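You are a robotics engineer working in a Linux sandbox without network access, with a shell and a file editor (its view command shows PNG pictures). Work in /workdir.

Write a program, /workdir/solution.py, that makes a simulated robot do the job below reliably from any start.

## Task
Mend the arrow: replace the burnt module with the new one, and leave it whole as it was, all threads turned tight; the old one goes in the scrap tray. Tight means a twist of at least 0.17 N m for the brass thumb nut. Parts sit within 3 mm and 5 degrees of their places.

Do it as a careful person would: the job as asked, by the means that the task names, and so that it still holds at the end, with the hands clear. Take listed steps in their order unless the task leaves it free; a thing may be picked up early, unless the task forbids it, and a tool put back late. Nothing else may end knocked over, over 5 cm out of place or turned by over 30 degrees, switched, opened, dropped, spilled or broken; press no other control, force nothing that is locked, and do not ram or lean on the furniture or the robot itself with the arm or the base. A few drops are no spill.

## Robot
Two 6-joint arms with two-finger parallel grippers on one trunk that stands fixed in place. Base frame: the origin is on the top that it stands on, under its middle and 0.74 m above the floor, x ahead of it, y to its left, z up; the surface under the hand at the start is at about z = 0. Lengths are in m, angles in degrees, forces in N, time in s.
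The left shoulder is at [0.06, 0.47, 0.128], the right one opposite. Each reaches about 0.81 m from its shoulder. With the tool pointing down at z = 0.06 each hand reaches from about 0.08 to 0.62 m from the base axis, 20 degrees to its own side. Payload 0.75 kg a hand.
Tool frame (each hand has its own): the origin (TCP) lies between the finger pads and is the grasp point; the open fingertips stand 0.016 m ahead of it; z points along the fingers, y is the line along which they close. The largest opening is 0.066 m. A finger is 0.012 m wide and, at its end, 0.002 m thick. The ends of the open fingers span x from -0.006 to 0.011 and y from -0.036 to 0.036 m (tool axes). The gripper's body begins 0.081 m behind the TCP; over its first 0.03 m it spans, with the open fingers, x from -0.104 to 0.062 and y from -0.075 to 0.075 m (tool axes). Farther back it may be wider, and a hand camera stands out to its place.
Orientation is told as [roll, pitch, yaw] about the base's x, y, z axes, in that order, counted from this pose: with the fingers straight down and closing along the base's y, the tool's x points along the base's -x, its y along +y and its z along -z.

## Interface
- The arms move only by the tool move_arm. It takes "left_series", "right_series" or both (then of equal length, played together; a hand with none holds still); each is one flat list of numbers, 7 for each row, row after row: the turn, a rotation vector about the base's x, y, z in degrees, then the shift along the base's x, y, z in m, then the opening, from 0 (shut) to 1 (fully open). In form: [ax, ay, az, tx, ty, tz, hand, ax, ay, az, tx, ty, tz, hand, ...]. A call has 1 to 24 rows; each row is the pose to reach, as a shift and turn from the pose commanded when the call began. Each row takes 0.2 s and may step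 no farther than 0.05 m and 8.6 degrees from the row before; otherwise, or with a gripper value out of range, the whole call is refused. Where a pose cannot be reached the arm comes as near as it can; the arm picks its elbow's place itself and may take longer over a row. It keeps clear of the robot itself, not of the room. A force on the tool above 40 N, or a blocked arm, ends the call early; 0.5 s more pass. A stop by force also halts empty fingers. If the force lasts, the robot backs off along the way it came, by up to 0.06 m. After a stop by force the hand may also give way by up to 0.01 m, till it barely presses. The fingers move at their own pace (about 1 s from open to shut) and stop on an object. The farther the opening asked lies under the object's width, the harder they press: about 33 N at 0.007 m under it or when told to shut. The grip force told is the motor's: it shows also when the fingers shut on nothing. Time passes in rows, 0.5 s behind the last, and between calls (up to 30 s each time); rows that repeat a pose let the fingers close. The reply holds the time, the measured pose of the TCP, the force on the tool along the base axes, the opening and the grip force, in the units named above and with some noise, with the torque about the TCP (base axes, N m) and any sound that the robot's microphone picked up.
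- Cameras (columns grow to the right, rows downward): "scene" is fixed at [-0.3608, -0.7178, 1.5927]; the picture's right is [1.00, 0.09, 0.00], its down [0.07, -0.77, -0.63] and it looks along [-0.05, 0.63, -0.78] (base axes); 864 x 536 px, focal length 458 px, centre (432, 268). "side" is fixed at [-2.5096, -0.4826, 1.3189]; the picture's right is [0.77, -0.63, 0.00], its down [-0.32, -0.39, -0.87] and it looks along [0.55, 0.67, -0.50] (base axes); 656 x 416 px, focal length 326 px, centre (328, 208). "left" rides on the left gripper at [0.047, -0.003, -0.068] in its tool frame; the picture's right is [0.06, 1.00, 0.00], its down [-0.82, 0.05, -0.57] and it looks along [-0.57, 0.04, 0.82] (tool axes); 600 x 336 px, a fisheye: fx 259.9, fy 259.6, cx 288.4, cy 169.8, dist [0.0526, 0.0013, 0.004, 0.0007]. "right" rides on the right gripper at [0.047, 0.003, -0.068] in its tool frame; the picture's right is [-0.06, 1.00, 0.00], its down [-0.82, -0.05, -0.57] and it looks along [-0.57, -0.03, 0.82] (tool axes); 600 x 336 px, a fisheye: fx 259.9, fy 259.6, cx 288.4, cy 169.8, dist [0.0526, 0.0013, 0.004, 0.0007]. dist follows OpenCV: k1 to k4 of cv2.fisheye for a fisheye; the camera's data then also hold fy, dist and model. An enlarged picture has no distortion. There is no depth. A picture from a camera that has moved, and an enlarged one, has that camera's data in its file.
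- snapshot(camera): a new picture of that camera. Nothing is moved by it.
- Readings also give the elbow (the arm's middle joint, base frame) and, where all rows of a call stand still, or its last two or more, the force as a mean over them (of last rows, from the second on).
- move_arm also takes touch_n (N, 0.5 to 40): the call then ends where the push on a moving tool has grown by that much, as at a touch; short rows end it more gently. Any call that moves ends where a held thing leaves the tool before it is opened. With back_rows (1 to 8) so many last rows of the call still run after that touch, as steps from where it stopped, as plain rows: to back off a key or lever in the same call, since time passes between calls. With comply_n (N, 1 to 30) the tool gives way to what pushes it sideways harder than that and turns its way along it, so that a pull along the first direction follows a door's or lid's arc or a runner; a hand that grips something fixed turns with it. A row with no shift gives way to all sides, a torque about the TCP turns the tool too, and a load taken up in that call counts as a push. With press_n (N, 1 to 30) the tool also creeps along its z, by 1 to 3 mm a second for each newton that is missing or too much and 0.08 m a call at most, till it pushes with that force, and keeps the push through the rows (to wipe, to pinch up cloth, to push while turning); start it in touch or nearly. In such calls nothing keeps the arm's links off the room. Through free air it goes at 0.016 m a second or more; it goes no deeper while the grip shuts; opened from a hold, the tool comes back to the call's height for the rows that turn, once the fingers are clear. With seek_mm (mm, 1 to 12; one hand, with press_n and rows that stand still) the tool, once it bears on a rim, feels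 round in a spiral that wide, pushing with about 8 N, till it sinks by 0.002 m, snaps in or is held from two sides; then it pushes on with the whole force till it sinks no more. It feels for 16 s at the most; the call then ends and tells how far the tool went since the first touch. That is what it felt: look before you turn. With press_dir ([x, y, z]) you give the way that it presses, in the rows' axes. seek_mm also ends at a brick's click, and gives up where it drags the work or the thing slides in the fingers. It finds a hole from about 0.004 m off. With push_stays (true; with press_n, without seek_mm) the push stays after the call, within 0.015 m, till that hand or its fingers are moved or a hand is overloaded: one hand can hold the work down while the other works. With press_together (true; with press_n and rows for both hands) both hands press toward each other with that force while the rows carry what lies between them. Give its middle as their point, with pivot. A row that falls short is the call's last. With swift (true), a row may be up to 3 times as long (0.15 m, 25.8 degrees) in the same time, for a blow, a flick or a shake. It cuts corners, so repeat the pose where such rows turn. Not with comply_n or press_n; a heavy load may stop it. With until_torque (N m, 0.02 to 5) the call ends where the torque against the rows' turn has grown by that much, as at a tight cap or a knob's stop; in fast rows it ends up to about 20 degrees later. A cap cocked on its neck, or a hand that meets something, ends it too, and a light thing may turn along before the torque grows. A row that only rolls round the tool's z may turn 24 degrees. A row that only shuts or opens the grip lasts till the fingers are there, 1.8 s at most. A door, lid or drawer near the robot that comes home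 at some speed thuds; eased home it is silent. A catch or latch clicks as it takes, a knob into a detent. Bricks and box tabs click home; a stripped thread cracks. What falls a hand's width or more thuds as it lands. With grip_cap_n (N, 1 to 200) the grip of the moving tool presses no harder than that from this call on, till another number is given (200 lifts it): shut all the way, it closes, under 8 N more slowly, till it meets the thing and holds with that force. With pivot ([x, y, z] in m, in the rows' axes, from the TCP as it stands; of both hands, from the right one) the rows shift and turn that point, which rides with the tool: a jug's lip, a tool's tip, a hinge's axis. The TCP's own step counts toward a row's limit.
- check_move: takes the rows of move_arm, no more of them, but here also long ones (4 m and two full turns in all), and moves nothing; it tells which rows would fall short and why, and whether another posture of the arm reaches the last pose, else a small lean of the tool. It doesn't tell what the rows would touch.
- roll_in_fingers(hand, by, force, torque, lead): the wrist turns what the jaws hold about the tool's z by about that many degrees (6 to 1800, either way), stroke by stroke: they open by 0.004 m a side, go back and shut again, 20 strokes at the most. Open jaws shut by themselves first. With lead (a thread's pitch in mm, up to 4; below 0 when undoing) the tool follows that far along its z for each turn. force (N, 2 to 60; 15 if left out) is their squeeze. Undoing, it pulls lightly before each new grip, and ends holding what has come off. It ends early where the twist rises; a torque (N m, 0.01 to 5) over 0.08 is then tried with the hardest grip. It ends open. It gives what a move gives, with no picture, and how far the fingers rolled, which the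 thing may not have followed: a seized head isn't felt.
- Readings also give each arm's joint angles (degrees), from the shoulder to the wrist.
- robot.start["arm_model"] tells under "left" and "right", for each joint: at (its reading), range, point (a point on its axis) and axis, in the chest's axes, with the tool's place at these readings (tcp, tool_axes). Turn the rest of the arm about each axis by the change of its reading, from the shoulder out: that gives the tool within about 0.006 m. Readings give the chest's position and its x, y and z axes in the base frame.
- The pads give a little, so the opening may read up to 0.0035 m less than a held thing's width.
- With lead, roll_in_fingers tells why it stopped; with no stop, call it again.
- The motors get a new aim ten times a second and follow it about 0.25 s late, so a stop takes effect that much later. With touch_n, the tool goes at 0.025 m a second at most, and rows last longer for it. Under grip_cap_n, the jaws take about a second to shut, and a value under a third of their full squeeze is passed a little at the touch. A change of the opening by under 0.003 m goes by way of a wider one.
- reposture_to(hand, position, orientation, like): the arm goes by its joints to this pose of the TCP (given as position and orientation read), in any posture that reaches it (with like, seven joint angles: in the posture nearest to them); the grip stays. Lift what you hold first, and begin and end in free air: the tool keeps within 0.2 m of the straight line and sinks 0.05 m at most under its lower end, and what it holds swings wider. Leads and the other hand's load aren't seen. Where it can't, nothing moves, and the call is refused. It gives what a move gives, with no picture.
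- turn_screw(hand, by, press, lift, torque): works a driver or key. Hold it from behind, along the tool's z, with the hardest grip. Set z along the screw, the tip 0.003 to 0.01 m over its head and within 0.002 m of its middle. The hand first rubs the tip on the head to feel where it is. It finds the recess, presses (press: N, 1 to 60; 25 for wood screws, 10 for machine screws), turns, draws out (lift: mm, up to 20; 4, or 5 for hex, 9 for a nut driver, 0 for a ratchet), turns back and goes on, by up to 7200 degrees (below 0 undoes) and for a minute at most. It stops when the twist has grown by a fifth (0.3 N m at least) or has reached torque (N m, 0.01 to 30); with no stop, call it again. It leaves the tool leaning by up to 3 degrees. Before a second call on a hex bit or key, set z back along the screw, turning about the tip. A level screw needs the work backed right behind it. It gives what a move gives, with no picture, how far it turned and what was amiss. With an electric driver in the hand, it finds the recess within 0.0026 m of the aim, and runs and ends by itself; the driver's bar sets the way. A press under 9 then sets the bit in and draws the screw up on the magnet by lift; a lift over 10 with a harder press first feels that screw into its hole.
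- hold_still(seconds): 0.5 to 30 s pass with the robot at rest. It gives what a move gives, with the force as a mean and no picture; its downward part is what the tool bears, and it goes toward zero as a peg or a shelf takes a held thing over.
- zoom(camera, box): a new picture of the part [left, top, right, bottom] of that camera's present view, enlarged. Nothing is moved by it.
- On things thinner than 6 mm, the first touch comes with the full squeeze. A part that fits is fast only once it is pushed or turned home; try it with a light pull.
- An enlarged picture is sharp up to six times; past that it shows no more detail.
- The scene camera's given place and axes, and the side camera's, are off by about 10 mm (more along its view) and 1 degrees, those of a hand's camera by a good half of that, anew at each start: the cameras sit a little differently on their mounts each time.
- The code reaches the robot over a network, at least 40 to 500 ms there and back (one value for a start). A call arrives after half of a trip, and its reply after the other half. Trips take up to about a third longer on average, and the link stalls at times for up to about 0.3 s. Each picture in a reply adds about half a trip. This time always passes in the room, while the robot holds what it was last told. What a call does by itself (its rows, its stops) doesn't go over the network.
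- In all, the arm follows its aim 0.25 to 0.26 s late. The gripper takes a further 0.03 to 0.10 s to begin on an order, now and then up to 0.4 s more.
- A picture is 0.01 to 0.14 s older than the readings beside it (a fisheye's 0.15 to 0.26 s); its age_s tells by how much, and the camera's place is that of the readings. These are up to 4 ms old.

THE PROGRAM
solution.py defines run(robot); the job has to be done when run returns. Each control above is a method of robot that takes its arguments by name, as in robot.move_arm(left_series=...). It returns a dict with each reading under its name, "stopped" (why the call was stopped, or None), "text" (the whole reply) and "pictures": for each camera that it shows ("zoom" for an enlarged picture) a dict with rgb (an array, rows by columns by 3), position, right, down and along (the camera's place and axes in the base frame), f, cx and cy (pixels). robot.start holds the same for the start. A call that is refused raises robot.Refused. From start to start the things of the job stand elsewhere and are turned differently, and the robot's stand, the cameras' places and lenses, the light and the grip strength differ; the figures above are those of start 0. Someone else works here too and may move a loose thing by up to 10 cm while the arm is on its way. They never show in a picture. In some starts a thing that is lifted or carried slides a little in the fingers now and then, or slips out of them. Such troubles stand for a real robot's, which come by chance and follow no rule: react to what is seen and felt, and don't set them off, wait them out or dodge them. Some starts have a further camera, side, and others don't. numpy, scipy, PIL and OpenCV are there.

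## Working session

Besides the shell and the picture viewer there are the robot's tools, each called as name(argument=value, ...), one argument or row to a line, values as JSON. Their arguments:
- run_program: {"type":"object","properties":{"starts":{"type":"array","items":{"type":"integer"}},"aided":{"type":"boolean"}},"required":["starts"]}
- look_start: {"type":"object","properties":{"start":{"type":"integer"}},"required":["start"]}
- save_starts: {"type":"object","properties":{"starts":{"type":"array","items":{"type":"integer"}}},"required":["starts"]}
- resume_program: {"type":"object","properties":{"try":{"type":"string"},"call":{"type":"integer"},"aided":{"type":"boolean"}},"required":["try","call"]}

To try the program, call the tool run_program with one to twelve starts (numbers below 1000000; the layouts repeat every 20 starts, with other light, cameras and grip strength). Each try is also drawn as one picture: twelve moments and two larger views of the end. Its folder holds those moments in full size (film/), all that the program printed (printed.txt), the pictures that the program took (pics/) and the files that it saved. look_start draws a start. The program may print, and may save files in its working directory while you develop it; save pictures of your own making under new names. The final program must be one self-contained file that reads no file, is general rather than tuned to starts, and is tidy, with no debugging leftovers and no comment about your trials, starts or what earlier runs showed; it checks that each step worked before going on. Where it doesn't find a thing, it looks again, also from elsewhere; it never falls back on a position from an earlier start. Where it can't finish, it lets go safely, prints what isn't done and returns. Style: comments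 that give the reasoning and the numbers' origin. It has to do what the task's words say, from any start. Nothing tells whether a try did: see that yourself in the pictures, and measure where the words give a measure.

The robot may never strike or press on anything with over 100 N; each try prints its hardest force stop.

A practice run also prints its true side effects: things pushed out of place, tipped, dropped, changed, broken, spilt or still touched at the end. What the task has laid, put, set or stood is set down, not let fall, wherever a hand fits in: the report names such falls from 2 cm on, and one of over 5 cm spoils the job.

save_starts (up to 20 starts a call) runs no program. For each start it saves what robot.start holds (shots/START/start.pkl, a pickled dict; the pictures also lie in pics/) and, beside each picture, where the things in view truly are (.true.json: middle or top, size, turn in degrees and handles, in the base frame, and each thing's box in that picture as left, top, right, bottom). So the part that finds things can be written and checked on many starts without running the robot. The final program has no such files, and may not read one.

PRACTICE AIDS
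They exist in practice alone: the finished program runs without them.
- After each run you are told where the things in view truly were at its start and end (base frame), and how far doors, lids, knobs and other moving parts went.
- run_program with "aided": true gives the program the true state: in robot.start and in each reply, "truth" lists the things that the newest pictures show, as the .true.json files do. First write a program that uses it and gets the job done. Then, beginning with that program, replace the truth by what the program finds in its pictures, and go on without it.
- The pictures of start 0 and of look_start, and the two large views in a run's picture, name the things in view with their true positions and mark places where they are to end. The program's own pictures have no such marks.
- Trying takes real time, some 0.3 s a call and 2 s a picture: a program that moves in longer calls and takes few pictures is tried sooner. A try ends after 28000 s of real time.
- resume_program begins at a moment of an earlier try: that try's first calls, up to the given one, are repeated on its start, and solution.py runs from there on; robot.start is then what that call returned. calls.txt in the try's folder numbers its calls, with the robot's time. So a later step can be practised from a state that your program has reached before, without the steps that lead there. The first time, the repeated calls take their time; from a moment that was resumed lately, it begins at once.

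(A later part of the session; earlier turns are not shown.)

```bash
cd /workdir/dev; cat e_job.py
```

```text
# ---------------------------------------------------------------- room to move

# The gripper as boxes, measured in the side camera's pictures: from and to along the tool's x,
# a finger's thickness or half the body's width, from and to behind the fingertips.
FINGER_BOXES = [(-3, 9, 6, 0, 12), (-10, 12, 12, 12, 25), (-17, 17, 18, 25, 45), (-26, 26, 25, 45, 85)]
BODY_BOXES = [(-20, 20, 75, 85, 112), (-32, 28, 35, 85, 140), (-40, 40, 40, 140, 230),      # rail, motor, wrist
              (25, 64, 12, 78, 102), (-116, -30, 24, 103, 145)]                             # two cameras
MAST = np.array([(0.05, 0.052), (0.06, 0.042), (0.10, 0.042), (0.11, 0.024)])       # its radius by height
SWEEP = grid([0.27], np.arange(0.36, -0.3, -0.13), [0.0])      # a picture from 0.2 m covers a strip 0.14 m wide
CRUISE = 0.06       # the tool's height on its way: fingers and load pass over all loose things, yet stay low


def gripper_boxes(pose, opening):
    boxes = [(x0, x1, way * (opening / MM + thick) / 2, thick, near, far) for x0, x1, thick, near, far in FINGER_BOXES for way in (1, -1)]
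    boxes += [(x0, x1, 0, 2 * half, near, far) for x0, x1, half, near, far in BODY_BOXES]
    return [(pose @ TIPS @ shift((x0 + x1) / 2, y, -far), np.array([x1 - x0, width, far - near]))
            for x0, x1, y, width, near, far in np.array(boxes) * MM]


def box_points(pose, size):
    """Points all over a box's surface, at most 12 mm apart."""
    points = grid(*[np.linspace(-1, 1, int(length / (12 * MM)) + 2) for length in size])
    return apply(pose, (points[abs(points).max(1) > 0.999] + [0, 0, 1]) * size / 2)


@lru_cache
def gripper_points(opening_mm):
    return np.vstack([box_points(*box) for box in gripper_boxes(np.eye(4), opening_mm * MM)])


def distance(points, boxes):
    """How far each point is from the nearest of the boxes; below zero inside one."""
    least = np.full(len(points), np.inf)
    for pose, size in boxes:
        beyond = abs(apply(inverse(pose @ shift(z=size[2] / 2)), points)) - size / 2
        least = np.minimum(least, np.linalg.norm(np.maximum(beyond, 0), axis=1) + np.minimum(beyond.max(1), 0))
    return least


class Bench:
    """What is known of the bench, and the ways of looking at it and of moving over it."""

    def __init__(self, robot):
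        self.robot, self.sounds = robot, []
        self.left, self.right = self.arms = Arm(robot, 'left', self.sounds), Arm(robot, 'right', self.sounds)
        self.left.other, self.right.other = self.right, self.left
        self.board, self.tray, self.new = Board(), Tray(), NewModule()
        self.nut, self.hood, self.burnt = Nut(Board.NUT), Hood(Board.HOOD), BurntModule(Board.SOCKET)
        self.parts = [self.nut, self.hood, self.burnt, self.new]
        self.bare = np.zeros(MAP.shape[:2], bool)       # where the bare bench has been seen
        # The leaflet leans back by 1 in 2 behind all the job's things; its foot is at least this far out.
        self.back = 0.36

    def boxes(self, but=None, hand=None):
        """All that is known to stand on the bench, but for one thing, and with a hand if one is named."""
        things = [thing for thing in [self.board, self.tray] + self.parts if thing.pose is not None and thing is not but]
        return [box for thing in things for box in thing.boxes()] + (gripper_boxes(hand.pose, hand.opening) if hand else [])

    def room(self, pose, opening, boxes, load=None, gain=1):
        """The least distance of a hand at that pose, and of its load (a box in the tool's frame), from bench,
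        mast, leaflet and boxes. At the fingertips, which have to come near, a distance counts `gain` times."""
        points = gripper_points(round(opening / MM))
        if load:
            points = np.vstack([points, box_points(*load)])
        world = apply(pose, points)
        x, y, z = world.T
        free = np.min([z, np.hypot(x, y) - np.interp(z, *MAST.T), 0.9 * (self.back + z / 2 - x), distance(world, boxes)], axis=0)
        return (free * (1 + (gain - 1) * ramp(points[:, 2], -0.03, 0.008))).min()

    def comfort(self, arm, pose, opening, boxes):
        """How well an arm can take a pose, as a length: its room, up to 22 mm, cut down near the end of
        its reach, near the stretched wrist and near the ends of the wrist's turns. Below zero it cannot."""
        q = arm.posture(pose)
        if q is None:
            return -1.0
        spare = min(q[2] - 22 * DEG, 2 * (abs(q[4]) - 8 * DEG), 110 * DEG - abs(q[3]), 2 * (170 * DEG - abs(q[5])))
        return min(22 * MM, spare / DEG * MM, self.room(pose, opening, boxes, gain=6))

    # ------------------------------------------------------------ moving

    def routes(self, arm, goal):
        """Ways to a goal as lists of stops, the low and direct ones first."""
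        def raised(pose, height):
            return shift(z=max(0.0, height - pose[2, 3])) @ pose

        start = arm.pose
        for height in (CRUISE, 0.075, 0.09, 0.12, 0.16):
            yield [raised(start, height), raised(goal, height), goal]
        spots = grid([0.2, 0.26, 0.32], np.arange(-0.32, 0.33, 0.08), [0.09, 0.16])
        detour = np.linalg.norm(spots - start[:3, 3], axis=1) + np.linalg.norm(spots - goal[:3, 3], axis=1)
        for spot in spots[np.argsort(detour)]:      # the hand turns at a spot on the way
            yield [raised(start, spot[2] - 0.02), frame(start[:3, :3], spot), frame(goal[:3, :3], spot),
                   raised(goal, spot[2] - 0.02), goal]
            yield [raised(start, spot[2] - 0.02), frame(goal[:3, :3], spot), raised(goal, spot[2] - 0.02), goal]

    def travel(self, arm, goal, opening=None):
        """Take a hand to a pose by a way that keeps it clear of everything."""
        boxes, load = self.boxes(arm.load, arm.other), arm.load and (arm.held, arm.load.size)
        widest = max(arm.opening, opening or 0)
        ends = [(pose, self.room(pose, widest, boxes, load) - 3 * MM) for pose in (arm.pose, goal)]
        wanted = (12 if arm.calibrated else 30) * MM      # free moves stray by up to 8 mm
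        best, best_path = -8 * MM, None
        for stops in self.routes(arm, goal):
            path, spare = [arm.q], 0.0
            try:
                for last, stop in zip([arm.pose] + stops, stops):
                    if apart(last, stop) > 1e-6:        # a pause at each stop, or the lag would cut the corner
                        leg = arm.line(path[-1], stop, 0.03 if apart(last, stop) > 0.06 else 0.012)
                        path += leg + leg[-1:] * 2
            except Trouble:
                continue
            for pose in (arm.pose_at(q) for a, b in zip(path, path[1:]) if a is not b for q in ((a + b) / 2, b)):
                needed = min(wanted, *(room + 0.3 * apart(pose, end) for end, room in ends))
                spare = min(spare, self.room(pose, widest, boxes, load) - needed)
                if spare <= best:
                    break
            if spare > best:
                best, best_path = spare, path
            if best == 0:
                break
        if best_path is None:
            raise Trouble(f'the {arm.side} hand has no clear way to {goal[:3, 3].round(3).tolist()}')
        if opening is not None:
            arm.grip = min(1.0, opening / FULL_OPENING)
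        arm.follow(best_path[1:] or best_path, wait=1)

    def withdraw(self, arm):
        """Take a hand out of the way, to a place ahead of its shoulder."""
        rest = shift(0.26, 0.95 * arm.shoulder[1], 0.22) @ DOWN
        if apart(arm.pose, rest) > 0.04:
            self.travel(arm, rest, FULL_OPENING)

    def viewpoint(self, arm, point, height, yaws=None, leans=(0, 20, 35, 45)):
        """Put a hand's camera over a point, leaning no more than its reach demands. Tells if it could."""
        heading = np.arctan2(*(arm.shoulder - point)[1::-1])
        if yaws is None:
            yaws = yaw_of(arm.pose @ DOWN) + np.array([0, 30, -30, 60, -60, 90, -90, 135, -135, 180]) * DEG
        self.withdraw(arm.other)
        for lean, yaw in product(leans, yaws):
            pose = leaning(point, heading, lean * DEG, yaw) @ shift(z=-height)
            if self.comfort(arm, pose, FULL_OPENING, self.boxes(arm.load, arm.other)) > 15 * MM:
                self.travel(arm, pose, None if arm.load else FULL_OPENING)
                return True
        return False

    def look_from_above(self, point, height, arms, yaws=None):
        """A picture of a point from whichever of the arms is nearer, or None if none gets there."""
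        for arm in sorted(arms, key=lambda arm: norm(point - arm.shoulder) - 0.12 * (arm is self.left)):
            if self.viewpoint(arm, point, height, yaws):
                view = arm.look()
                if arm.calibrated and not arm.load:
                    maps, seen = from_above(view, 0.0)
                    pale = (maps[LIGHT] > 0.45) & (maps[BLUE] < 0.15) & (maps[YELLOW] < 0.12) & (maps[RED] < 0.1)
                    seen &= np.linalg.norm(MAP - view.pose[:2, 3], axis=2) < view.pose[2, 3]
                    self.bare = np.where(seen, pale, self.bare)
                return view
        return None

    # ------------------------------------------------------------ seeing

    def record(self, thing, pose):
        thing.pose = pose
        if thing is self.board:
            for part in self.parts:
                if part.seat is not None:
                    part.pose = pose @ part.seat
        if thing in (self.board, self.tray, self.new):
            self.back = max(self.back, box_points(pose, thing.size)[:, 0].max() + 10 * MM)

    def laid_flat(self, thing, pose):
        """The nearest pose in which a thing lies flat on what is under it."""
        middle, floor = apply(pose, [0, 0, thing.size[2] / 2]), 0.0
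        for under, height in ((self.board, Board.size[2]), (self.tray, Tray.FLOOR), (self.hood, Hood.size[2])):
            if thing in self.parts and under is not thing and under.pose is not None:
                if (abs(apply(inverse(under.pose), middle)[:2]) < under.size[:2] / 2).all():
                    floor = max(floor, under.pose[2, 3] + height)
        up = abs(pose[2, :3]).argmax()
        axis = np.cross(pose[:3, up] * np.sign(pose[2, up]), [0, 0, 1])
        level = spin(*axis * np.arcsin(norm(axis)) / (norm(axis) + 1e-9)) @ frame(pose[:3, :3])
        return shift(*middle[:2], floor + thing.size[up] / 2) @ level @ shift(z=-thing.size[2] / 2)

    def fit(self, view, thing, guess, pivot, freedom):
        hiders = [(part.pose, part.size) for part in self.parts if part is not thing and part.pose is not None]
        hiders = [box for box in hiders if distance(guess[None, :3, 3], [box])[0] > -3 * MM]    # not what encloses it
        hiders += gripper_boxes(view.arm.other.pose, view.arm.other.opening)
        fit = locate([(view, thing.model)], guess, pivot, freedom, hiders)
        # A thing that is where it was expected needs less proof than one that is found anew.
        fit.likely, fit.sure = fit.share > 0.6 and fit.count > 20, fit.share > 0.7 and fit.count > thing.least
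        return fit

    def measure(self, view, thing, guess, astray):
        """Fit a thing within some mm of a guess: lying flat or, failing that, propped up on something."""
        pivot, turn = shift(*apply(guess, [0, 0, thing.size[2] / 2])), astray * MM / max(thing.size) * 2 / DEG
        fit = self.fit(view, thing, self.laid_flat(thing, guess), pivot, amounts(astray, astray, 0.5, 0.2, 0.2, turn))
        if thing in self.parts and 0.3 < fit.share < 0.8:
            askew = self.fit(view, thing, guess, pivot, amounts(astray, astray, 5, 14, 14, turn))
            if askew.share > max(0.8, fit.share + 0.15) and askew.count > fit.count:
                return askew
        return fit

    def see(self, view, thing):
        """Measure a thing anew where it was; one on its seat goes by the board. Tells if it is there."""
        thing = thing if thing.seat is None else self.board
        fit = self.measure(view, thing, thing.pose, 3)
        if fit.share < 0.75:
            wider = self.measure(view, thing, thing.pose, 10)
            fit = wider if wider.sure and wider.share > fit.share + 0.1 else fit
        if fit.likely:
            self.record(thing, fit.pose)
        return fit.likely

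    def see_load(self, view):
        """Measure how a hand holds its load, which can slide and swivel between the pads."""
        arm, doubt, view.doubt = view.arm, view.doubt, np.zeros(6)
        pads = arm.pose @ shift(z=8 * MM)
        fit = self.fit(view, arm.load, arm.load.pose, pads, amounts(1.5, 0.7, 1.5, 0.7, 2, 0.7))
        if fit.share < 0.85:
            slid = self.fit(view, arm.load, arm.load.pose, pads, amounts(6, 1, 6, 2, 12, 2))
            fit = slid if slid.share > fit.share + 0.05 and slid.count >= fit.count else fit
        view.doubt = doubt
        if fit.likely:
            arm.load.pose, arm.held = fit.pose, inverse(arm.pose) @ fit.pose
        return fit.likely

    def candidates(self, view, thing):
        """Fits of a thing wherever the picture has its colours, the best first."""
        where = (MAP[..., 0] < self.back + 0.13) & (np.linalg.norm(MAP - view.pose[:2, 3], axis=2) < 1.3 * view.pose[2, 3])
        fits = []
        for rest in thing.rests:
            if not any(fit.sure and fit.share > 0.85 for fit in fits):
                fits += [self.measure(view, thing, guess, 5) for guess in thing.guesses(view, where, rest)]
        return sorted((fit for fit in fits if fit.share > 0.4), key=lambda fit: -fit.share ** 2 * fit.count)

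    def find(self, thing, arms=None):
        """Look for a thing where it was last seen, then round about there, then all over the bench.
        What looks like it from afar is looked at from near by. Returns the picture that shows it."""
        places, tried = [(point, 0.2, way * 90) for way in (1, -1) for point in SWEEP], []
        near = 0.16 if thing is self.board else 0.11
        if thing.pose is not None:
            at = thing.middle * [1, 1, 0]
            around = [(at + 0.08 * np.array([np.cos(t), np.sin(t), 0]), 0.15, None) for t in np.arange(4) * np.pi / 2]
            places = [(at, near, None), (at, 0.2, 90), (at, 0.2, -90)] + around + places
        while places:
            point, height, yaw = places.pop(0)
            yaws = None if yaw is None else (yaw + np.array([0, 30, -30, 180, 90, -90])) * DEG
            view = self.look_from_above(point, height, arms or self.arms, yaws)
            if view is None:
                continue
            if thing.pose is not None and height == near and self.see(view, thing) and thing.faced(view):
                return view
            if thing.seat is not None:
                self.find(self.board, arms)
                places = [(thing.middle * [1, 1, 0], near, yaw) for yaw in (None, 0, 180)] * (not tried)
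                tried.append(point)
                continue
            leads = []
            for fit in self.candidates(view, thing):
                middle = apply(fit.pose, [0, 0, thing.size[2] / 2]) * [1, 1, 0]
                if fit.sure and (thing is self.board or height == near and norm(middle - point) < 0.05):
                    self.record(thing, fit.pose)
                    if thing.faced(view):
                        return view
                # Each likely spot gets two close looks, from different sides because of glare.
                earlier = sum(norm(middle - spot) < 0.03 for spot in tried)
                if earlier < 3 and all(norm(middle - lead[0]) > 0.03 for lead in leads):
                    tried.append(middle)
                    leads.append((middle, near, yaw_of(view.arm.pose @ DOWN) / DEG + 120 if earlier or height == near else None))
            places = leads + places
        raise Trouble(f'the {thing.name} is nowhere to be seen')

    # ------------------------------------------------------------ calibration

    def calibrate(self, sightings):
        """Fit the joints' zero errors, and the board's place, to sightings of the board lying level."""
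        board = self.laid_flat(self.board, self.board.pose)

        def misses(x):
            level, offsets, rows = board @ flat(*x[12:]), dict(zip(self.arms, (x[:6], x[6:12]))), []
            for view, seen, sigma in sightings:
                camera = view.arm.kinematics(view.q + offsets[view.arm])[0] @ view.arm.mount
                rows.append(gap(inverse(level) @ camera @ seen, np.eye(4)) / sigma)
            # The wrist's joints are read some degrees wrong, the big joints less.
            return np.r_[np.concatenate(rows), x[:12] / np.tile([3, 3.6, 3.6, 9, 9, 9], 2) / DEG, x[12:] / [0.1, 0.1, 1]]

        x = least_squares(misses, np.r_[self.left.offset, self.right.offset, 0, 0, 0], loss='soft_l1', x_scale=0.01).x
        self.left.offset, self.right.offset = x[:6], x[6:12]
        self.record(self.board, board @ flat(*x[12:]))

    def mount_camera(self, arm):
        """Measure where a camera sits on its hand, from the fingers in its pictures."""
        pictures, told = [(View(self.robot.start['pictures'][arm.side]), self.robot.start[arm.side + '_opening'])], arm.mount
        for point in sorted(SWEEP, key=lambda point: abs(point[1] - 0.4 * arm.shoulder[1]))[:3]:
            if self.viewpoint(arm, point, 0.2):
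                pictures = [(arm.look(), arm.opening), (arm.look([135, 30, 465, 336]), arm.opening)] + pictures[-1:]
                arm.mount, fit = find_mount(pictures, told)
                if fit.share > 0.6:
                    return
        raise Trouble(f'the {arm.side} camera does not show its fingers clearly')

    def calibrate_arm(self, arm, sightings):
        """Sight the board from several postures: (place along it, height, lean, turn against it)."""
        self.mount_camera(arm)
        whites = []
        for x, height, lean, turn in ((0.02, 0.16, 10, 90), (0.075, 0.11, 0, -90), (-0.02, 0.11, 25, 45), (0.06, 0.1, 30, 135),
                                      (0.05, 0.13, 15, 0), (0.0, 0.15, 20, -45), (0.06, 0.12, 10, 90), (0.03, 0.14, 25, -135)):
            if self.board.pose is None:
                self.find(self.board, [arm])
            yaws = yaw_of(self.board.pose) + (turn + np.array([0, 180, 30, -30])) * DEG
            if not self.viewpoint(arm, apply(self.board.pose, [x, 0, 0]), height, yaws, (lean, 35, 45)):
                continue
            view = arm.look()
            view.doubt = amounts(4, 4, 4, 1, 1, 1) if whites else view.doubt
            fit = self.measure(view, self.board, self.board.pose, 2)
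            if not fit.sure:
                fit = next(iter(self.candidates(view, self.board)), fit)
                if fit.sure and norm(gap(fit.pose, self.board.pose)[:2]) > (0.015 if whites else 0.045):
                    raise Moved('the sign was moved')
            if fit.sure:
                sigma = np.hypot(np.sqrt(np.diag(fit.covariance)), amounts(0.5, 0.5, 0.5, 0.15, 0.15, 0.15))
                sightings.append((view, inverse(view.pose) @ fit.pose, sigma))
                whites.append(view.white)
                self.calibrate(sightings)
            if len(whites) == 4:
                arm.white, arm.calibrated = np.median(whites, axis=0), True
                return
        raise Trouble(f'the {arm.side} camera does not show the sign clearly')

    def survey(self):
        self.withdraw(self.right)
        for attempt in range(3):
            try:
                sightings = []
                for arm in self.arms:
                    if not arm.calibrated or attempt:
                        self.calibrate_arm(arm, sightings)
                break
            except Moved:
                self.board.pose = None
        views = [self.look_from_above(point, 0.2, self.arms, np.array([90, -90, 60, -60]) * DEG) for point in SWEEP[::-1]]
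        for thing in (self.tray, self.new):
            fits = [fit for view in views if view for fit in self.candidates(view, thing)[:1]]
            if fits:
                thing.pose = max(fits, key=lambda fit: fit.share * fit.count).pose
            self.find(thing)
```

```bash
cd /workdir/dev; cat f_steps.py
```

```text
# ---------------------------------------------------------------- the job

LEANS = (0, 15, -15, 30, -30, 40, -40)      # of a grasp, about the line along which the fingers close
SPREAD = 20 * MM                            # open fingers stand this much wider than what they take
TURN = 2 * np.pi


class Job(Bench):

    # ------------------------------------------------------------ handling

    def free_places(self, thing, near, arm):
        """Points on the bare bench with room for a thing and the fingers round it. The first are
        near a given point, within an arm's easy reach, and not where the right hand holds the sign."""
        gaps = cv2.distanceTransform(self.bare.astype(np.uint8), cv2.DIST_L2, 5)[::10, ::10].ravel() * CELL
        points = np.pad(MAP[::10, ::10].reshape(-1, 2), ((0, 0), (0, 1)))
        clear = np.min([gaps, distance(points, self.boxes(thing)), self.back - points[:, 0], np.hypot(*points.T[:2]) - 0.1], axis=0)
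        needed = max(norm(thing.size[:2]) / 2 + 15 * MM, 45 * MM)
        reach = np.linalg.norm(points - arm.shoulder * [1, 1, 0], axis=1)
        cost = np.linalg.norm(points - near * [1, 1, 0], axis=1) + 3 * np.maximum(abs(reach - 0.38) - 0.14, 0)
        cost += 8 * np.maximum(needed - clear, 0)
        if self.burnt.seat is not None:
            cost += 2 * np.maximum(0.12 - np.linalg.norm(points - apply(self.board.pose, [0.19, 0, 0]), axis=1), 0)
        chosen = []
        for i in np.argsort(cost):
            if clear[i] > needed - 12 * MM and all(norm(points[i] - point) > 0.035 for point in chosen) and len(chosen) < 10:
                chosen.append(points[i])
        return chosen

    def parking(self, thing, near, arm, turn=np.eye(4)):
        """Poses for a thing on the bare bench, tipped by `turn` from the way it lies now."""
        lying = turn @ frame(self.laid_flat(thing, thing.pose)[:3, :3])
        points = box_points(lying, thing.size)
        lying = shift(*-points.mean(0)[:2], -points[:, 2].min()) @ lying
        return [shift(*point) @ spin(z=yaw * DEG) @ lying for point in self.free_places(thing, near, arm)
                for yaw in (0, 45, -45, 90, -90, 135, -135, 180)]

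    def best_place(self, arm, grasp, width, places, boxes, limit=1.0):
        """The place at which an arm is most at ease with that grasp; early ones are preferred."""
        best = (0.0, None)
        for rank, place in enumerate(places):
            cost = rank * 0.1 * MM
            if min(limit, 22 * MM) - cost <= best[0]:
                break
            best = max(best, (min(limit, self.comfort(arm, place @ grasp, width + SPREAD, boxes)) - cost, place), key=lambda b: b[0])
        return best

    def plan(self, thing, places, arms, leans):
        """The arm, grasp and width that serve best to take a thing to one of these places, or None."""
        boxes, best, choice = self.boxes(thing), 3 * MM, None
        for arm in arms:
            for grasp, width, cost in thing.grasps(leans):
                if 22 * MM - cost > best and (limit := self.comfort(arm, thing.pose @ grasp, width + SPREAD, boxes)) - cost > best:
                    score = self.best_place(arm, grasp, width, places, boxes, limit)[0] - cost
                    if score > best:
                        best, choice = score, (arm, grasp, width)
        return choice

    def approach(self, arm, thing, grasp, width):
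        """Bring the open fingers round a thing, looking again at each stage: someone may move it."""
        planned = thing.pose
        over = box_points(planned, thing.size)[:, 2].max() - (planned @ grasp @ TIPS)[2, 3] + 12 * MM
        self.travel(arm, shift(z=over + 8 * MM) @ planned @ grasp, width + SPREAD)
        for height in (over, 0.0, 0.0):
            if not self.see(arm.look(), thing) or apart(thing.pose, planned) > 20 * MM:
                arm.rise(max(over + 8 * MM + (planned @ grasp)[2, 3] - arm.pose[2, 3], 5 * MM))
                raise Moved(f'the {thing.name} was moved')
            goal = shift(z=height) @ thing.pose @ grasp
            if abs(goal[2, 3] - arm.pose[2, 3]) > 4 * MM:
                arm.move(goal, 3 * MM)
            arm.settle(goal, *((2 * MM, 3 * MM) if height else (0.8 * MM, 1.5 * MM)))

    def grip(self, arm, thing, width, force=None):
        arm.set_grip(0, force or thing.squeeze)
        if not -4 * MM < arm.opening - width < 2 * MM:      # the pads give by up to 3.5 mm
            found = arm.opening
            arm.set_grip(width + SPREAD)
            arm.rise(30 * MM)
            raise Moved(f'the fingers shut to {found / MM:.0f} mm on the {thing.name}')
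        arm.load, arm.held, arm.width = thing, inverse(arm.pose) @ thing.pose, width

    def pick(self, thing, arm, grasp, width):
        self.withdraw(arm.other)
        self.approach(arm, thing, grasp, width)
        self.grip(arm, thing, width)
        height, thing.seat = 47 * MM if thing is self.hood and thing.seat is not None else 20 * MM, None
        arm.rise(height, 3 * MM)        # the hood has to clear the stud
        self.see_load(arm.look())
        return arm

    def let_go(self, arm):
        arm.ease()
        arm.set_grip(arm.width + SPREAD)

    def put_down(self, arm, places):
        """Set the load down at one of these places, and rise clear of it."""
        thing = arm.load
        place = self.best_place(arm, inverse(arm.held), arm.width, places, self.boxes(thing))[1]
        if place is None:
            raise Trouble(f'the {arm.side} hand reaches no place for the {thing.name}')
        self.travel(arm, shift(z=30 * MM) @ place @ inverse(arm.held))
        self.lower_onto(arm, place)

    def lower_onto(self, arm, place):
        thing = arm.load
        self.see_load(arm.look())
        goal = place @ inverse(arm.held)
        arm.move(shift(z=6 * MM) @ goal)
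        arm.set_down(arm.pose[2, 3] - goal[2, 3])
        self.let_go(arm)
        thing.pose = self.laid_flat(thing, thing.pose)
        arm.rise(max(thing.size) if not thing.upright else 35 * MM)
        return self.see(arm.look(), thing)

    def take(self, thing, places, arms, leans):
        """Get a thing into a hand that can put it at one of the places. If it lies on its side, or
        out of those hands' reach, either hand first sets it down in a better way."""
        for _ in range(5):
            if thing.seat is None or not self.see(self.left.look(), thing):
                self.find(thing)
            if thing is self.burnt and apart(thing.pose, self.board.pose @ Board.SOCKET) < 5 * MM:
                return self.pull_out()
            right_way = thing.upright or thing is self.burnt
            if right_way and (choice := self.plan(thing, places(), arms, leans)):
                return self.pick(thing, *choice)
            turn = np.eye(4)
            if not right_way:       # tipped by 72 degrees it falls onto the next face by itself
                up = self.laid_flat(thing, thing.pose)[:3]
                turn = spin(*72 * DEG * (up[:, 1] if up[2, 2] < -0.5 else np.cross(up[:, 2], [0, 0, 1])))
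            near = thing.middle if thing is not self.burnt else self.tray.middle
            halfway = self.parking(thing, near, arms[0], turn)
            if not (choice := self.plan(thing, halfway, self.arms, LEANS)):
                break
            self.put_down(self.pick(thing, *choice), halfway)
        raise Trouble(f'the {thing.name} cannot be gripped where it lies')

    def bring(self, thing, places, put, arms, leans=LEANS):
        """Take a thing and have `put` set it in its place, until that tells that it has worked.
        What slips or is moved on the way is looked for and taken again."""
        for _ in range(8):
            try:
                holders = [arm for arm in self.arms if arm.load is thing]
                if put(holders[0] if holders else self.take(thing, places, arms, leans)):
                    return
            except Slipped as event:
                print(event)
                thing.seat, thing.pose = None, self.laid_flat(thing, thing.pose)
            except Moved as event:
                print(event)
        raise Trouble(f'the {thing.name} would not go into its place')

    def park(self, thing):
        def places():
            return self.parking(thing, apply(self.board.pose, Board.HOOD[:3, 3]), self.left)

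        def put(arm):
            self.put_down(arm, places())
            return True

        self.bring(thing, places, put, self.arms)

    def align(self, arm, seat, height, within):
        """Hold the load that high over its seat. Load and board are measured in the same picture, so the
        arm's errors drop out. Returns the height that is left."""
        for _ in range(6):
            view = arm.look()
            if not (self.see_load(view) and self.see(view, self.board)):
                arm.rise(20 * MM)
                self.find(self.board, [arm])
                raise Moved(f'the {arm.load.name} and its seat do not show as they did')
            goal = self.board.pose @ shift(z=height) @ seat
            miss = gap(goal, arm.load.pose)
            if norm(miss[:2]) < within and abs(miss[2]) < 2.6 * MM and norm(miss[3:]) < 1.6 * DEG:
                break
            if norm(miss[:3]) > 5 * MM:
                arm.move(goal @ inverse(arm.held), 3 * MM)
            arm.settle(goal @ inverse(arm.held), 0.75 * within, 2 * MM, arm.held)
        return height - miss[2]

    def lower_into(self, arm, seat, clear, first_touch):
        """Bring the load over its seat, `clear` above it, and down; it may touch from `first_touch` on."""
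        self.travel(arm, self.board.pose @ shift(z=clear) @ seat @ inverse(arm.held))
        self.align(arm, seat, clear, 2 * MM)
        arm.set_down(self.align(arm, seat, first_touch + 4 * MM, 0.8 * MM))

    def off_seat(self, view, thing, seat, freedom):
        """How far a part is from its seat, along and about the board's axes; None if it does not show there."""
        if not self.see(view, self.board):
            return None
        view.doubt = np.zeros(6)
        fit = self.fit(view, thing, self.board.pose @ seat, self.board.pose @ seat, freedom)
        return gap(inverse(self.board.pose) @ fit.pose, seat) if fit.likely else None

    def leave_seated(self, arm, seat):
        """Let go of the load and rise. Tells if it sits on its seat."""
        thing = arm.load
        self.let_go(arm)
        arm.rise(32 * MM, 4 * MM)
        off = self.off_seat(arm.look(), thing, seat, amounts(1, 1, 2, 2, 2, 2))
        if off is not None and norm(off[:2]) < 2 * MM and off[2] < 1.8 * MM and norm(off[3:]) < 3 * DEG:
            thing.seat, thing.pose = seat, self.board.pose @ seat
        return thing.seat is not None

    # ------------------------------------------------------------ the nut

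    def nut_grasp(self, angle):
        """The left hand's grasp of the nut on the stud, in the board's frame, with the last joint at that angle."""
        arm, grasp = self.left, Board.NUT @ shift(z=19.5 * MM) @ DOWN
        for yaw in (0, np.pi):
            if (q := arm.posture(self.board.pose @ grasp @ spin(z=yaw))) is not None:
                turned = arm.pose_at(q + ROLL * (angle - q[5]))
                return inverse(self.board.pose) @ turned
        raise Trouble('the left hand does not reach the stud')

    def stroke(self):
        """The longest turn of the last joint that has room over the stud: (start, end) for undoing."""
        angles, boxes = np.arange(-145, 146, 10) * DEG, self.boxes(self.nut)
        free = [self.room(self.board.pose @ self.nut_grasp(angle), 45 * MM, boxes, gain=6) > 12 * MM for angle in angles]
        ends = np.flatnonzero(np.diff(np.r_[0, free, 0])).reshape(-1, 2)
        if not len(ends) or np.diff(ends).max() < 6:
            raise Trouble('the hand has no room to turn the nut')
        first, last = ends[np.diff(ends).argmax()]
        ccw = self.left.axes[5] @ self.left.home[:3, 2] < 0
        return (angles[first], angles[last - 1])[::1 if ccw else -1]

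    def regrip_nut(self, angle, force):
        """Open, turn back to that angle, centre on the stud and grip. Returns the nut's height over its seat."""
        arm = self.left
        if arm.load:
            self.let_go(arm)
        arm.roll(angle - arm.q[5])
        arm.ease()
        off = self.off_seat(arm.look(), self.nut, self.nut.seat, amounts(0.5, 0.5, 1.5, 0.5, 0.5, 0.1))
        if off is None:
            arm.rise(30 * MM)
            raise Moved('the nut does not show on the stud')
        self.nut.seat = shift(z=off[2]) @ self.nut.seat
        self.record(self.board, self.board.pose)
        height = self.nut.seat[2, 3] - Board.NUT[2, 3]
        arm.settle(self.board.pose @ shift(z=height) @ self.nut_grasp(arm.q[5]))
        self.grip(arm, self.nut, Nut.size[0], force)
        return height

    def undo_nut(self):
        arm = self.left
        self.find(self.nut, [arm])
        start, end = self.stroke()
        self.approach(arm, self.nut, inverse(Board.NUT) @ self.nut_grasp(start), Nut.size[0])
        self.tight = self.regrip_nut(start, 200)
        # The sign lies loose: pressed onto the bench, it stays put while the nut breaks free.
        arm.press(12)
        arm.roll(np.sign(end - start) * 15 * DEG, 4 * DEG)
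        arm.ease()
        turned = 0.0
        for _ in range(40):
            arm.roll(end - arm.q[5])
            turned += abs(end - start)
            if turned > 7 * TURN:       # the stud stands 7 mm over the hood, and its pitch is 1 mm
                break
            height = self.regrip_nut(start, 200)
        self.nut.seat = None
        arm.ease()
        arm.rise(14 * MM, 2 * MM)
        self.see_load(arm.look())
        self.park(self.nut)

    # ------------------------------------------------------------ the steps

    def lift_hood(self):
        self.park(self.hood)

    def tray_places(self):
        lying = frame(self.laid_flat(self.burnt, self.burnt.pose)[:3, :3])
        points = box_points(lying, Module.size)
        middle = shift(*self.tray.middle[:2] - points.mean(0)[:2], Tray.FLOOR - points[:, 2].min())
        return [middle @ shift(*points.mean(0)[:2]) @ spin(z=yaw * DEG) @ shift(*-points.mean(0)[:2]) @ lying
                for yaw in sorted(range(-180, 180, 20), key=abs)]

    def plan_pull(self):
        """A grasp of the burnt module for the left hand, and a pose in which the shut right hand presses on the
        board's end beside it, both in the board's frame. The hands lean apart to make room for each other."""
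        board, boxes, best, choice = self.board.pose, self.boxes(self.burnt), 4 * MM, None
        holds = []
        for y, heading, yaw in product((-0.03, -0.05, 0.0, 0.05), (-45, 0, 45), range(0, 360, 45)):
            hold = leaning([0.108, y, Board.size[2]], heading * DEG, 35 * DEG, (heading + yaw) * DEG) @ inverse(TIPS)
            ease = self.comfort(self.right, board @ shift(z=9 * MM) @ hold, 0, boxes + self.burnt.boxes())
            if ease > best:
                holds.append((ease, hold))
        for grasp, width, _ in self.burnt.grasps((30, -30, 20, -20)):
            poses = [shift(z=height) @ self.burnt.pose @ grasp for height in (0, 30 * MM)]
            ease = min(self.comfort(self.left, pose, width + SPREAD, boxes) for pose in poses)
            if width > Module.size[0] or ease <= best:
                continue
            if self.best_place(self.left, grasp, width, self.tray_places(), boxes)[1] is None:
                ease -= 8 * MM
            for limit, hold in holds:
                if min(ease, limit) > best:
                    other = gripper_boxes(board @ hold, 0)
                    score = min(ease, limit, *(self.room(pose, width + SPREAD, other, gain=2) for pose in poses))
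                    if score > best:
                        best, choice = score, (grasp, hold)
        if choice is None:
            raise Trouble('the two hands have no room beside each other on the sign')
        return choice

    def pull_out(self):
        """The socket holds the module harder than the sign weighs, so the right hand holds the sign down."""
        left, right, burnt = self.left, self.right, self.burnt
        burnt.seat = Board.SOCKET
        self.record(self.board, self.board.pose)
        grasp, hold = self.plan_pull()
        self.withdraw(left)
        self.travel(right, self.board.pose @ shift(z=45 * MM) @ hold, 0)
        for height in (20 * MM, 10 * MM):
            if not self.see(right.look(), self.board):
                raise Moved('the sign was moved')
            right.move(self.board.pose @ shift(z=height) @ hold)
            right.settle(self.board.pose @ shift(z=height) @ hold, 1.5 * MM, 3 * MM)
        right.set_down(right.pose[2, 3] - (self.board.pose @ hold)[2, 3] - 4 * MM)     # a corner of the tip touches first
        right.press(15)
        right.pressing = True
        try:
            self.approach(left, burnt, grasp, Module.size[0])
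            self.grip(left, burnt, Module.size[0])
            seated, burnt.seat = left.pose[2, 3], None
            for force in range(2, 21, 2):
                left.press(-force)
                if left.pose[2, 3] - seated > 6 * MM:       # the socket is 5 mm deep
                    break
            else:
                self.let_go(left)
                left.rise(30 * MM)
                raise Moved('the burnt module stays in its socket')
            left.ease()
            left.rise(seated + 22 * MM - left.pose[2, 3], 3 * MM)
            self.see_load(left.look())
        finally:
            right.ease()
            right.move(shift(z=10 * MM) @ right.pose @ shift(z=-25 * MM))
            self.withdraw(right)
        return left

    def scrap_module(self):
        def put(arm):
            for _ in range(3):
                place = self.best_place(arm, inverse(arm.held), arm.width, self.tray_places(), self.boxes(self.burnt))[1]
                if place is None:       # this hand does not reach the tray: the other one takes over
                    self.put_down(arm, self.parking(self.burnt, self.tray.middle, arm.other))
                    return False
                self.travel(arm, shift(z=45 * MM) @ place @ inverse(arm.held))
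                planned = self.tray.pose
                if not self.see(arm.look(), self.tray):
                    self.find(self.tray, [arm])
                elif apart(self.tray.pose, planned) < 12 * MM:
                    self.lower_onto(arm, place)
                    return True
            return False

        self.bring(self.burnt, self.tray_places, put, self.arms[::-1])

    def fit_module(self):
        def put(arm):
            self.sounds.clear()
            self.lower_into(arm, Board.SOCKET, 20 * MM, 5 * MM)
            for force in (8, 14, 20):
                if self.sounds[-1:] != ['snap']:
                    arm.press(force)
            return self.leave_seated(arm, Board.SOCKET)

        self.bring(self.new, lambda: [self.board.pose @ Board.SOCKET], put, [self.left])

    def fit_hood(self):
        def put(arm):
            self.lower_into(arm, Board.HOOD, 47 * MM, 7 * MM)
            arm.press(6)
            return self.leave_seated(arm, Board.HOOD)

        self.bring(self.hood, lambda: [self.board.pose @ Board.HOOD], put, [self.left])

    def fit_nut(self):
        pass

    def clear_hands(self):
        for arm in self.arms:
            self.withdraw(arm)


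STEPS = [(Job.survey, 'finding the things'), (Job.undo_nut, 'taking off the thumb nut'), (Job.lift_hood, 'taking off the hood'),
         (Job.scrap_module, 'putting the burnt module in the scrap tray'), (Job.fit_module, 'fitting the new module'),
         (Job.fit_hood, 'putting the hood back'), (Job.fit_nut, 'tightening the thumb nut'), (Job.clear_hands, 'clearing the hands')]


def run(robot):
    job = Job(robot)
    for done, (step, _) in enumerate(STEPS):
        try:
            step(job)
        except (Trouble, robot.Refused) as trouble:
            print(f'Stopped: {trouble}. Not done:', '; '.join(words for _, words in STEPS[done:]) + '.')
            return
```

```bash
cd /workdir/dev; cat devwrap.py; cat x1.py x2.py; cat off.py showfit.py refit.py; ls ../runs; df -h /workdir | tail -1
```

```text
# ======== dev only
import pickle as _pk, time as _tm, traceback as _tb, sys as _sys
np.set_printoptions(suppress=True,linewidth=220,precision=2)
U=np.array([1000]*3+[57.3]*3)
RESUME=None; UNTIL=99; VERBOSE=1
#CFG
class Logged:
    def __init__(s,robot):
        s._r=robot; s.start=robot.start; s.Refused=robot.Refused; s.log=[('start',{},s._pack(robot.start))]; s.views=[]
    def _pack(s,r):
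        o={k:v for k,v in r.items() if k!='pictures'}
        o['pictures']={c:{k:(cv2.imencode('.png',v)[1] if k=='rgb' else v) for k,v in p.items()} for c,p in r.get('pictures',{}).items() if c not in('scene','side')}
        return o
    def __getattr__(s,n):
        f=getattr(s._r,n)
        def g(**kw):
            r=f(**kw); s.log.append((n,kw,s._pack(r)))
            if r.get('stopped'): P('  STOP',r['stopped'])
            if r.get('heard'): P('  HEARD',r['heard'])
            return r
        return g
_R=None
def P(*a): print(f'[{len(_R.log)-1}]',*a)
def ps(T): return 'None' if T is None else f'({T[0,3]*1000:.1f},{T[1,3]*1000:.1f},{T[2,3]*1000:.1f},y{yaw_of(T)/DEG:.1f},t{np.degrees(np.arccos(np.clip(abs(T[2,2]),0,1))):.1f})'
def _wrap(cls,name,show):
    f=getattr(cls,name)
    def g(self,*a,**k):
        t=_tm.process_time(); r=f(self,*a,**k); m=show(self,r,*a,**k); t=_tm.process_time()-t
        if m: P(m,f'<{t:.0f}s>' if t>3 else '')
        return r
    setattr(cls,name,g)
def _fit(s,r,view,thing,guess,pivot,freedom):
    _R.views.append(dict(call=view.call,side=view.arm.side,pose=view.pose,mount=view.arm.mount,opening=view.opening,white=view.white,thing=thing.name,guess=guess,fit=r.pose,share=r.share,count=r.count,doubt=view.doubt,pivot=pivot,freedom=freedom,hiders=[(p.pose,p.size) for p in s.parts if p is not thing and p.pose is not None]))
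    if r.share>.4 or VERBOSE>1: return f'  fit#{len(_R.views)-1} {thing.name} {r.share:.2f}/{r.count} {ps(r.pose)} d={gap(r.pose,guess)*U}'
def _look(s,r,*a,**k): r.call=len(_R.log)-1; r.opening=s.opening
_wrap(Arm,'look',_look); _wrap(Bench,'fit',_fit)
_wrap(Bench,'travel',lambda s,r,arm,goal,*a,**k:f'travel {arm.side} {ps(goal@DOWN)} miss {gap(arm.pose,goal)*U} q {(arm.q/DEG).round()} sag {(arm.command-arm.q-arm.lead)/DEG}')
_wrap(Arm,'settle',lambda s,r,goal,*a,**k:f'  settle {gap(s.pose@TIPS,goal@TIPS)*U}')
_wrap(Arm,'set_down',lambda s,r,d:f'  set_down {d*1000:.1f} -> {ps(s.pose@DOWN)} F {s.force} load {ps(s.load.pose) if s.load else None}')
_wrap(Arm,'press',lambda s,r,f,*a,**k:f'  press {s.side} {f} -> {ps(s.pose@DOWN)} F {s.force} other {s.other.force}')
_wrap(Arm,'roll',lambda s,r,f,*a,**k:f'  roll {f/DEG:.0f} -> {ps(s.pose@DOWN)} J6 {s.q[5]/DEG:.1f} lead {s.lead[5]/DEG:.2f} F {s.force} T {s.torque} op {s.opening}' if s.load else None)
_wrap(Bench,'calibrate',lambda s,r,S:f'calib {s.left.offset/DEG} {s.right.offset/DEG} board {ps(s.board.pose)}')
_wrap(Bench,'mount_camera',lambda s,r,arm:f'mount {arm.mount[:3,3]*1000}')
_wrap(Bench,'find',lambda s,r,t,*a,**k:f'FOUND {t.name} {ps(t.pose)} back {s.back:.3f}')
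_wrap(Bench,'see_load',lambda s,r,v:f'  held {r} {gap(inverse(DOWN)@v.arm.held,np.eye(4))[:3]*1000} tilt {np.degrees(np.arccos(abs(v.arm.held[2,2]))):.1f}')
_wrap(Job,'grip',lambda s,r,arm,t,*a,**k:f'GRIP {t.name} {arm.side} {arm.opening} {ps(arm.pose@DOWN)}')
_wrap(Job,'plan',lambda s,r,t,pl,*a,**k:f'plan {t.name} {len(pl)} places -> '+(f'{r[0].side} {ps(r[1]@DOWN)}' if r else 'None'))
_wrap(Job,'plan_pull',lambda s,r:f'plan_pull {ps(r[0]@DOWN)} {r[0][:3,2]} hold {ps(r[1]@TIPS@DOWN)} {r[1][:3,2]}')
_wrap(Job,'off_seat',lambda s,r,v,t,*a:f'  off_seat {t.name} {None if r is None else r*U}')
_wrap(Job,'regrip_nut',lambda s,r,*a:f'  nut height {r*1000:.2f} board {ps(s.board.pose)}')
_wrap(Job,'align',lambda s,r,arm,seat,*a:f'  aligned {r*1000:.1f} {gap(inverse(s.board.pose)@arm.load.pose,seat)*U}')
_THINGS=('board','tray','new','nut','hood','burnt')
def _state(j):
    name=lambda t: next((n for n in _THINGS if getattr(j,n) is t),None)
    return dict(job={k:v for k,v in j.__dict__.items() if k not in _THINGS+('robot','left','right','arms','parts','sounds')},things={n:dict(getattr(j,n).__dict__) for n in _THINGS},
        arms=[({k:v for k,v in a.__dict__.items() if k not in('robot','other','load','sounds')},name(a.load)) for a in j.arms])
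def _restore(robot,st):
    j=_Job.__new__(_Job); j.__dict__.update(st['job']); j.robot=robot; j.sounds=[]
    for n,c in zip(_THINGS,(Board,Tray,NewModule,Nut,Hood,BurntModule)): t=c(); t.__dict__.update(st['things'][n]); setattr(j,n,t)
    j.parts=[j.nut,j.hood,j.burnt,j.new]; arms=[]
    for d,l in st['arms']:
        a=Arm.__new__(Arm); a.__dict__.update(d); a.robot=robot; a.sounds=j.sounds; a.load=getattr(j,l) if l else None; arms.append(a)
    j.left,j.right=j.arms=tuple(arms); j.left.other,j.right.other=j.right,j.left
    return j
def truth():
    for n,k,r in _R.log[::-1]:
        if r.get('truth'): return [(t['name'][:9],t['centre'],t['yaw'],t['tilt']) for t in r['truth'] if 'centre' in t and 'neon' not in t['name'] and 'leaf' not in t['name']]
_Job=Job
def _mk(robot):
    return _restore(robot,_pk.load(open(f'/workdir/runs/{RESUME[0]}/step{RESUME[1]}.pkl','rb'))) if RESUME else _Job(robot)
def _step(i,f):
    def g(job):
        if RESUME and i<=RESUME[1] or i>UNTIL: return
        P('=====',f.__name__)
        try: f(job)
        except Exception: _tb.print_exc(file=_sys.stdout); raise
        _pk.dump(_state(job),open(f'step{i}.pkl','wb')); P('CHECKPOINT',i,f.__name__,truth() or '')
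    return g
_run=run
def run(robot):
    global _R,STEPS,Job
    _R=Logged(robot); S=STEPS; STEPS=[(_step(i,f),w) for i,(f,w) in enumerate(S)]; Job=_mk
    try: _run(_R)
    finally: Job=_Job; STEPS=S; _pk.dump(_R.log,open('log.pkl','wb')); _pk.dump(_R.views,open('fits.pkl','wb'))

def fit_nut(self):
    arm=self.left
    end,start=self.stroke()
    free=shift(z=6.2*MM)@Board.NUT
    def places(): return [self.board.pose@free@spin(z=y*DEG) for y in range(0,360,45)]
    self.take(self.nut,places,[arm],(0,))
    seat=free@spin(z=yaw_of(self.nut_grasp(start)@arm.held))
    self.lower_into(arm,seat,16*MM,1*MM)
    arm.roll(end-arm.q[5])
    self.nut.seat=shift(z=5.6*MM)@Board.NUT
    way=np.sign(end-start)
    for k in range(12):
        h=self.regrip_nut(start,200)
        if h<1.0*MM: break
        r=arm.roll(end-arm.q[5],until_torque=0.15)
    P('MARK near'); _pk.dump(_state(self),open('step9.pkl','wb'))
    r=arm.roll(end-arm.q[5],3*DEG,until_torque=0.06)
    P(_R.log[-1][2]['text'][-700:])
    for k in range(30):
        arm.roll(way*1*DEG); P([t for t in truth() if 'brass' in t[0] or 'arrow' in t[0]])
        if abs(arm.torque[2])>0.42: break
Job.fit_nut=fit_nut; STEPS[6]=(fit_nut,'x')

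def fit_nut(self):
    arm=self.left; way=-1
    def show():
        v=arm.look(); self.see(v,self.board)
        P(f'J6 {arm.q[5]/DEG:.1f} lead {arm.lead[5]/DEG:.2f} T {arm.torque[2]:.2f} board {yaw_of(self.board.pose)/DEG:.2f}',[t[2] for t in truth() if 'brass' in t[0] or 'arrow' in t[0]])
    arm.roll(way*125*DEG,10*DEG); show()
    for k in range(30):
        arm.roll(way*(3 if arm.torque[2]<0.2 else 1.5)*DEG); show()
        if abs(arm.torque[2])>0.40: break
    for f in (8,16,24):
        lead=arm.lead[5]; arm.press(f); arm.roll(lead-arm.lead[5])
        for k in range(4): arm.roll(way*1*DEG); show()
    arm.ease()
    for k in range(14): arm.roll(-way*1.0*DEG); show()
Job.fit_nut=fit_nut; STEPS[6]=(fit_nut,'x')
import glob,os,pickle
for f in ('a_base','b_vision','c_things','d_arm','e_job','f_steps','dbg'): exec(open('/workdir/dev/'+f+'.py').read())
_w=open('/workdir/dev/devwrap.py').read()
exec(_w[_w.index('_THINGS='):_w.index('def truth')]); exec(_w[_w.index('def ps('):_w.index('def _wrap')]); _Job=Job
U=np.array([1000]*3+[57.3]*3)
def state(run,step):
    d=glob.glob(f'/workdir/runs/{run}*')[0]
    return _restore(None,pickle.load(open(f'{d}/step{step}.pkl','rb')))
exec(open('/workdir/dev/lib.py').read())
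import sys,glob,os
run=os.path.basename(glob.glob(f'/workdir/runs/{sys.argv[1]}*')[0])
L=readlog(run); F=pickle.load(open(f'/workdir/runs/{run}/fits.pkl','rb')); ims=[]
for i in sys.argv[2:]:
    f=F[int(i)]; v=fitview(L,f); hid=[b for b in f['hiders']]
    ims.append(crop_overlay(v,f['fit'],thing_of(f['thing']),text=f"#{i} c{f['call']} {f['thing']} {f['share']:.2f}/{f['count']}"))
save('fit',tile(ims,3))
exec(open('/workdir/dev/lib.py').read())
import sys,glob,os
U=np.array([1000]*3+[57.3]*3)
run=os.path.basename(glob.glob(f'/workdir/runs/{sys.argv[1]}*')[0])
L=readlog(run); F=pickle.load(open(f'/workdir/runs/{run}/fits.pkl','rb')); ims=[]
for i in sys.argv[2:]:
    f=F[int(i)]; v=fitview(L,f); th=thing_of(f['thing'])
    hid=[b for b in f['hiders'] if not (abs(apply(inverse(b[0]@shift(z=b[1][2]/2)),f['guess'][:3,3]))-b[1]/2).max()<-.003]
    r=locate([(v,th.model)],f['guess'],f['pivot'],f['freedom'],hid)
    print(i,f['thing'],f"{f['share']:.2f}/{f['count']} -> {r.share:.2f}/{r.count}",gap(r.pose,f['fit'])*U)
    ims.append(crop_overlay(v,r.pose,th,text=f"#{i} c{f['call']} {f['thing']} {r.share:.2f}/{r.count}",hidden_by=hid))
save('fit',tile(ims,3 if len(ims)<10 else 4))
002_start16
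003_start16
004_start16
004_start2
004_start5
005_start16
006_start16
006_start2
007_start16
008_start16
009_start16
010_start16
011_start16
012_start16
013_start16
014_start16
015_start16
016_start16
017_start16
018_start16
019_start16
020_start16
021_start16
022_start16
023_start16
024_start16
025_start16
026_start16
027_start16
028_start16
/dev/vda        252G  2.1G   80G   3% /
```

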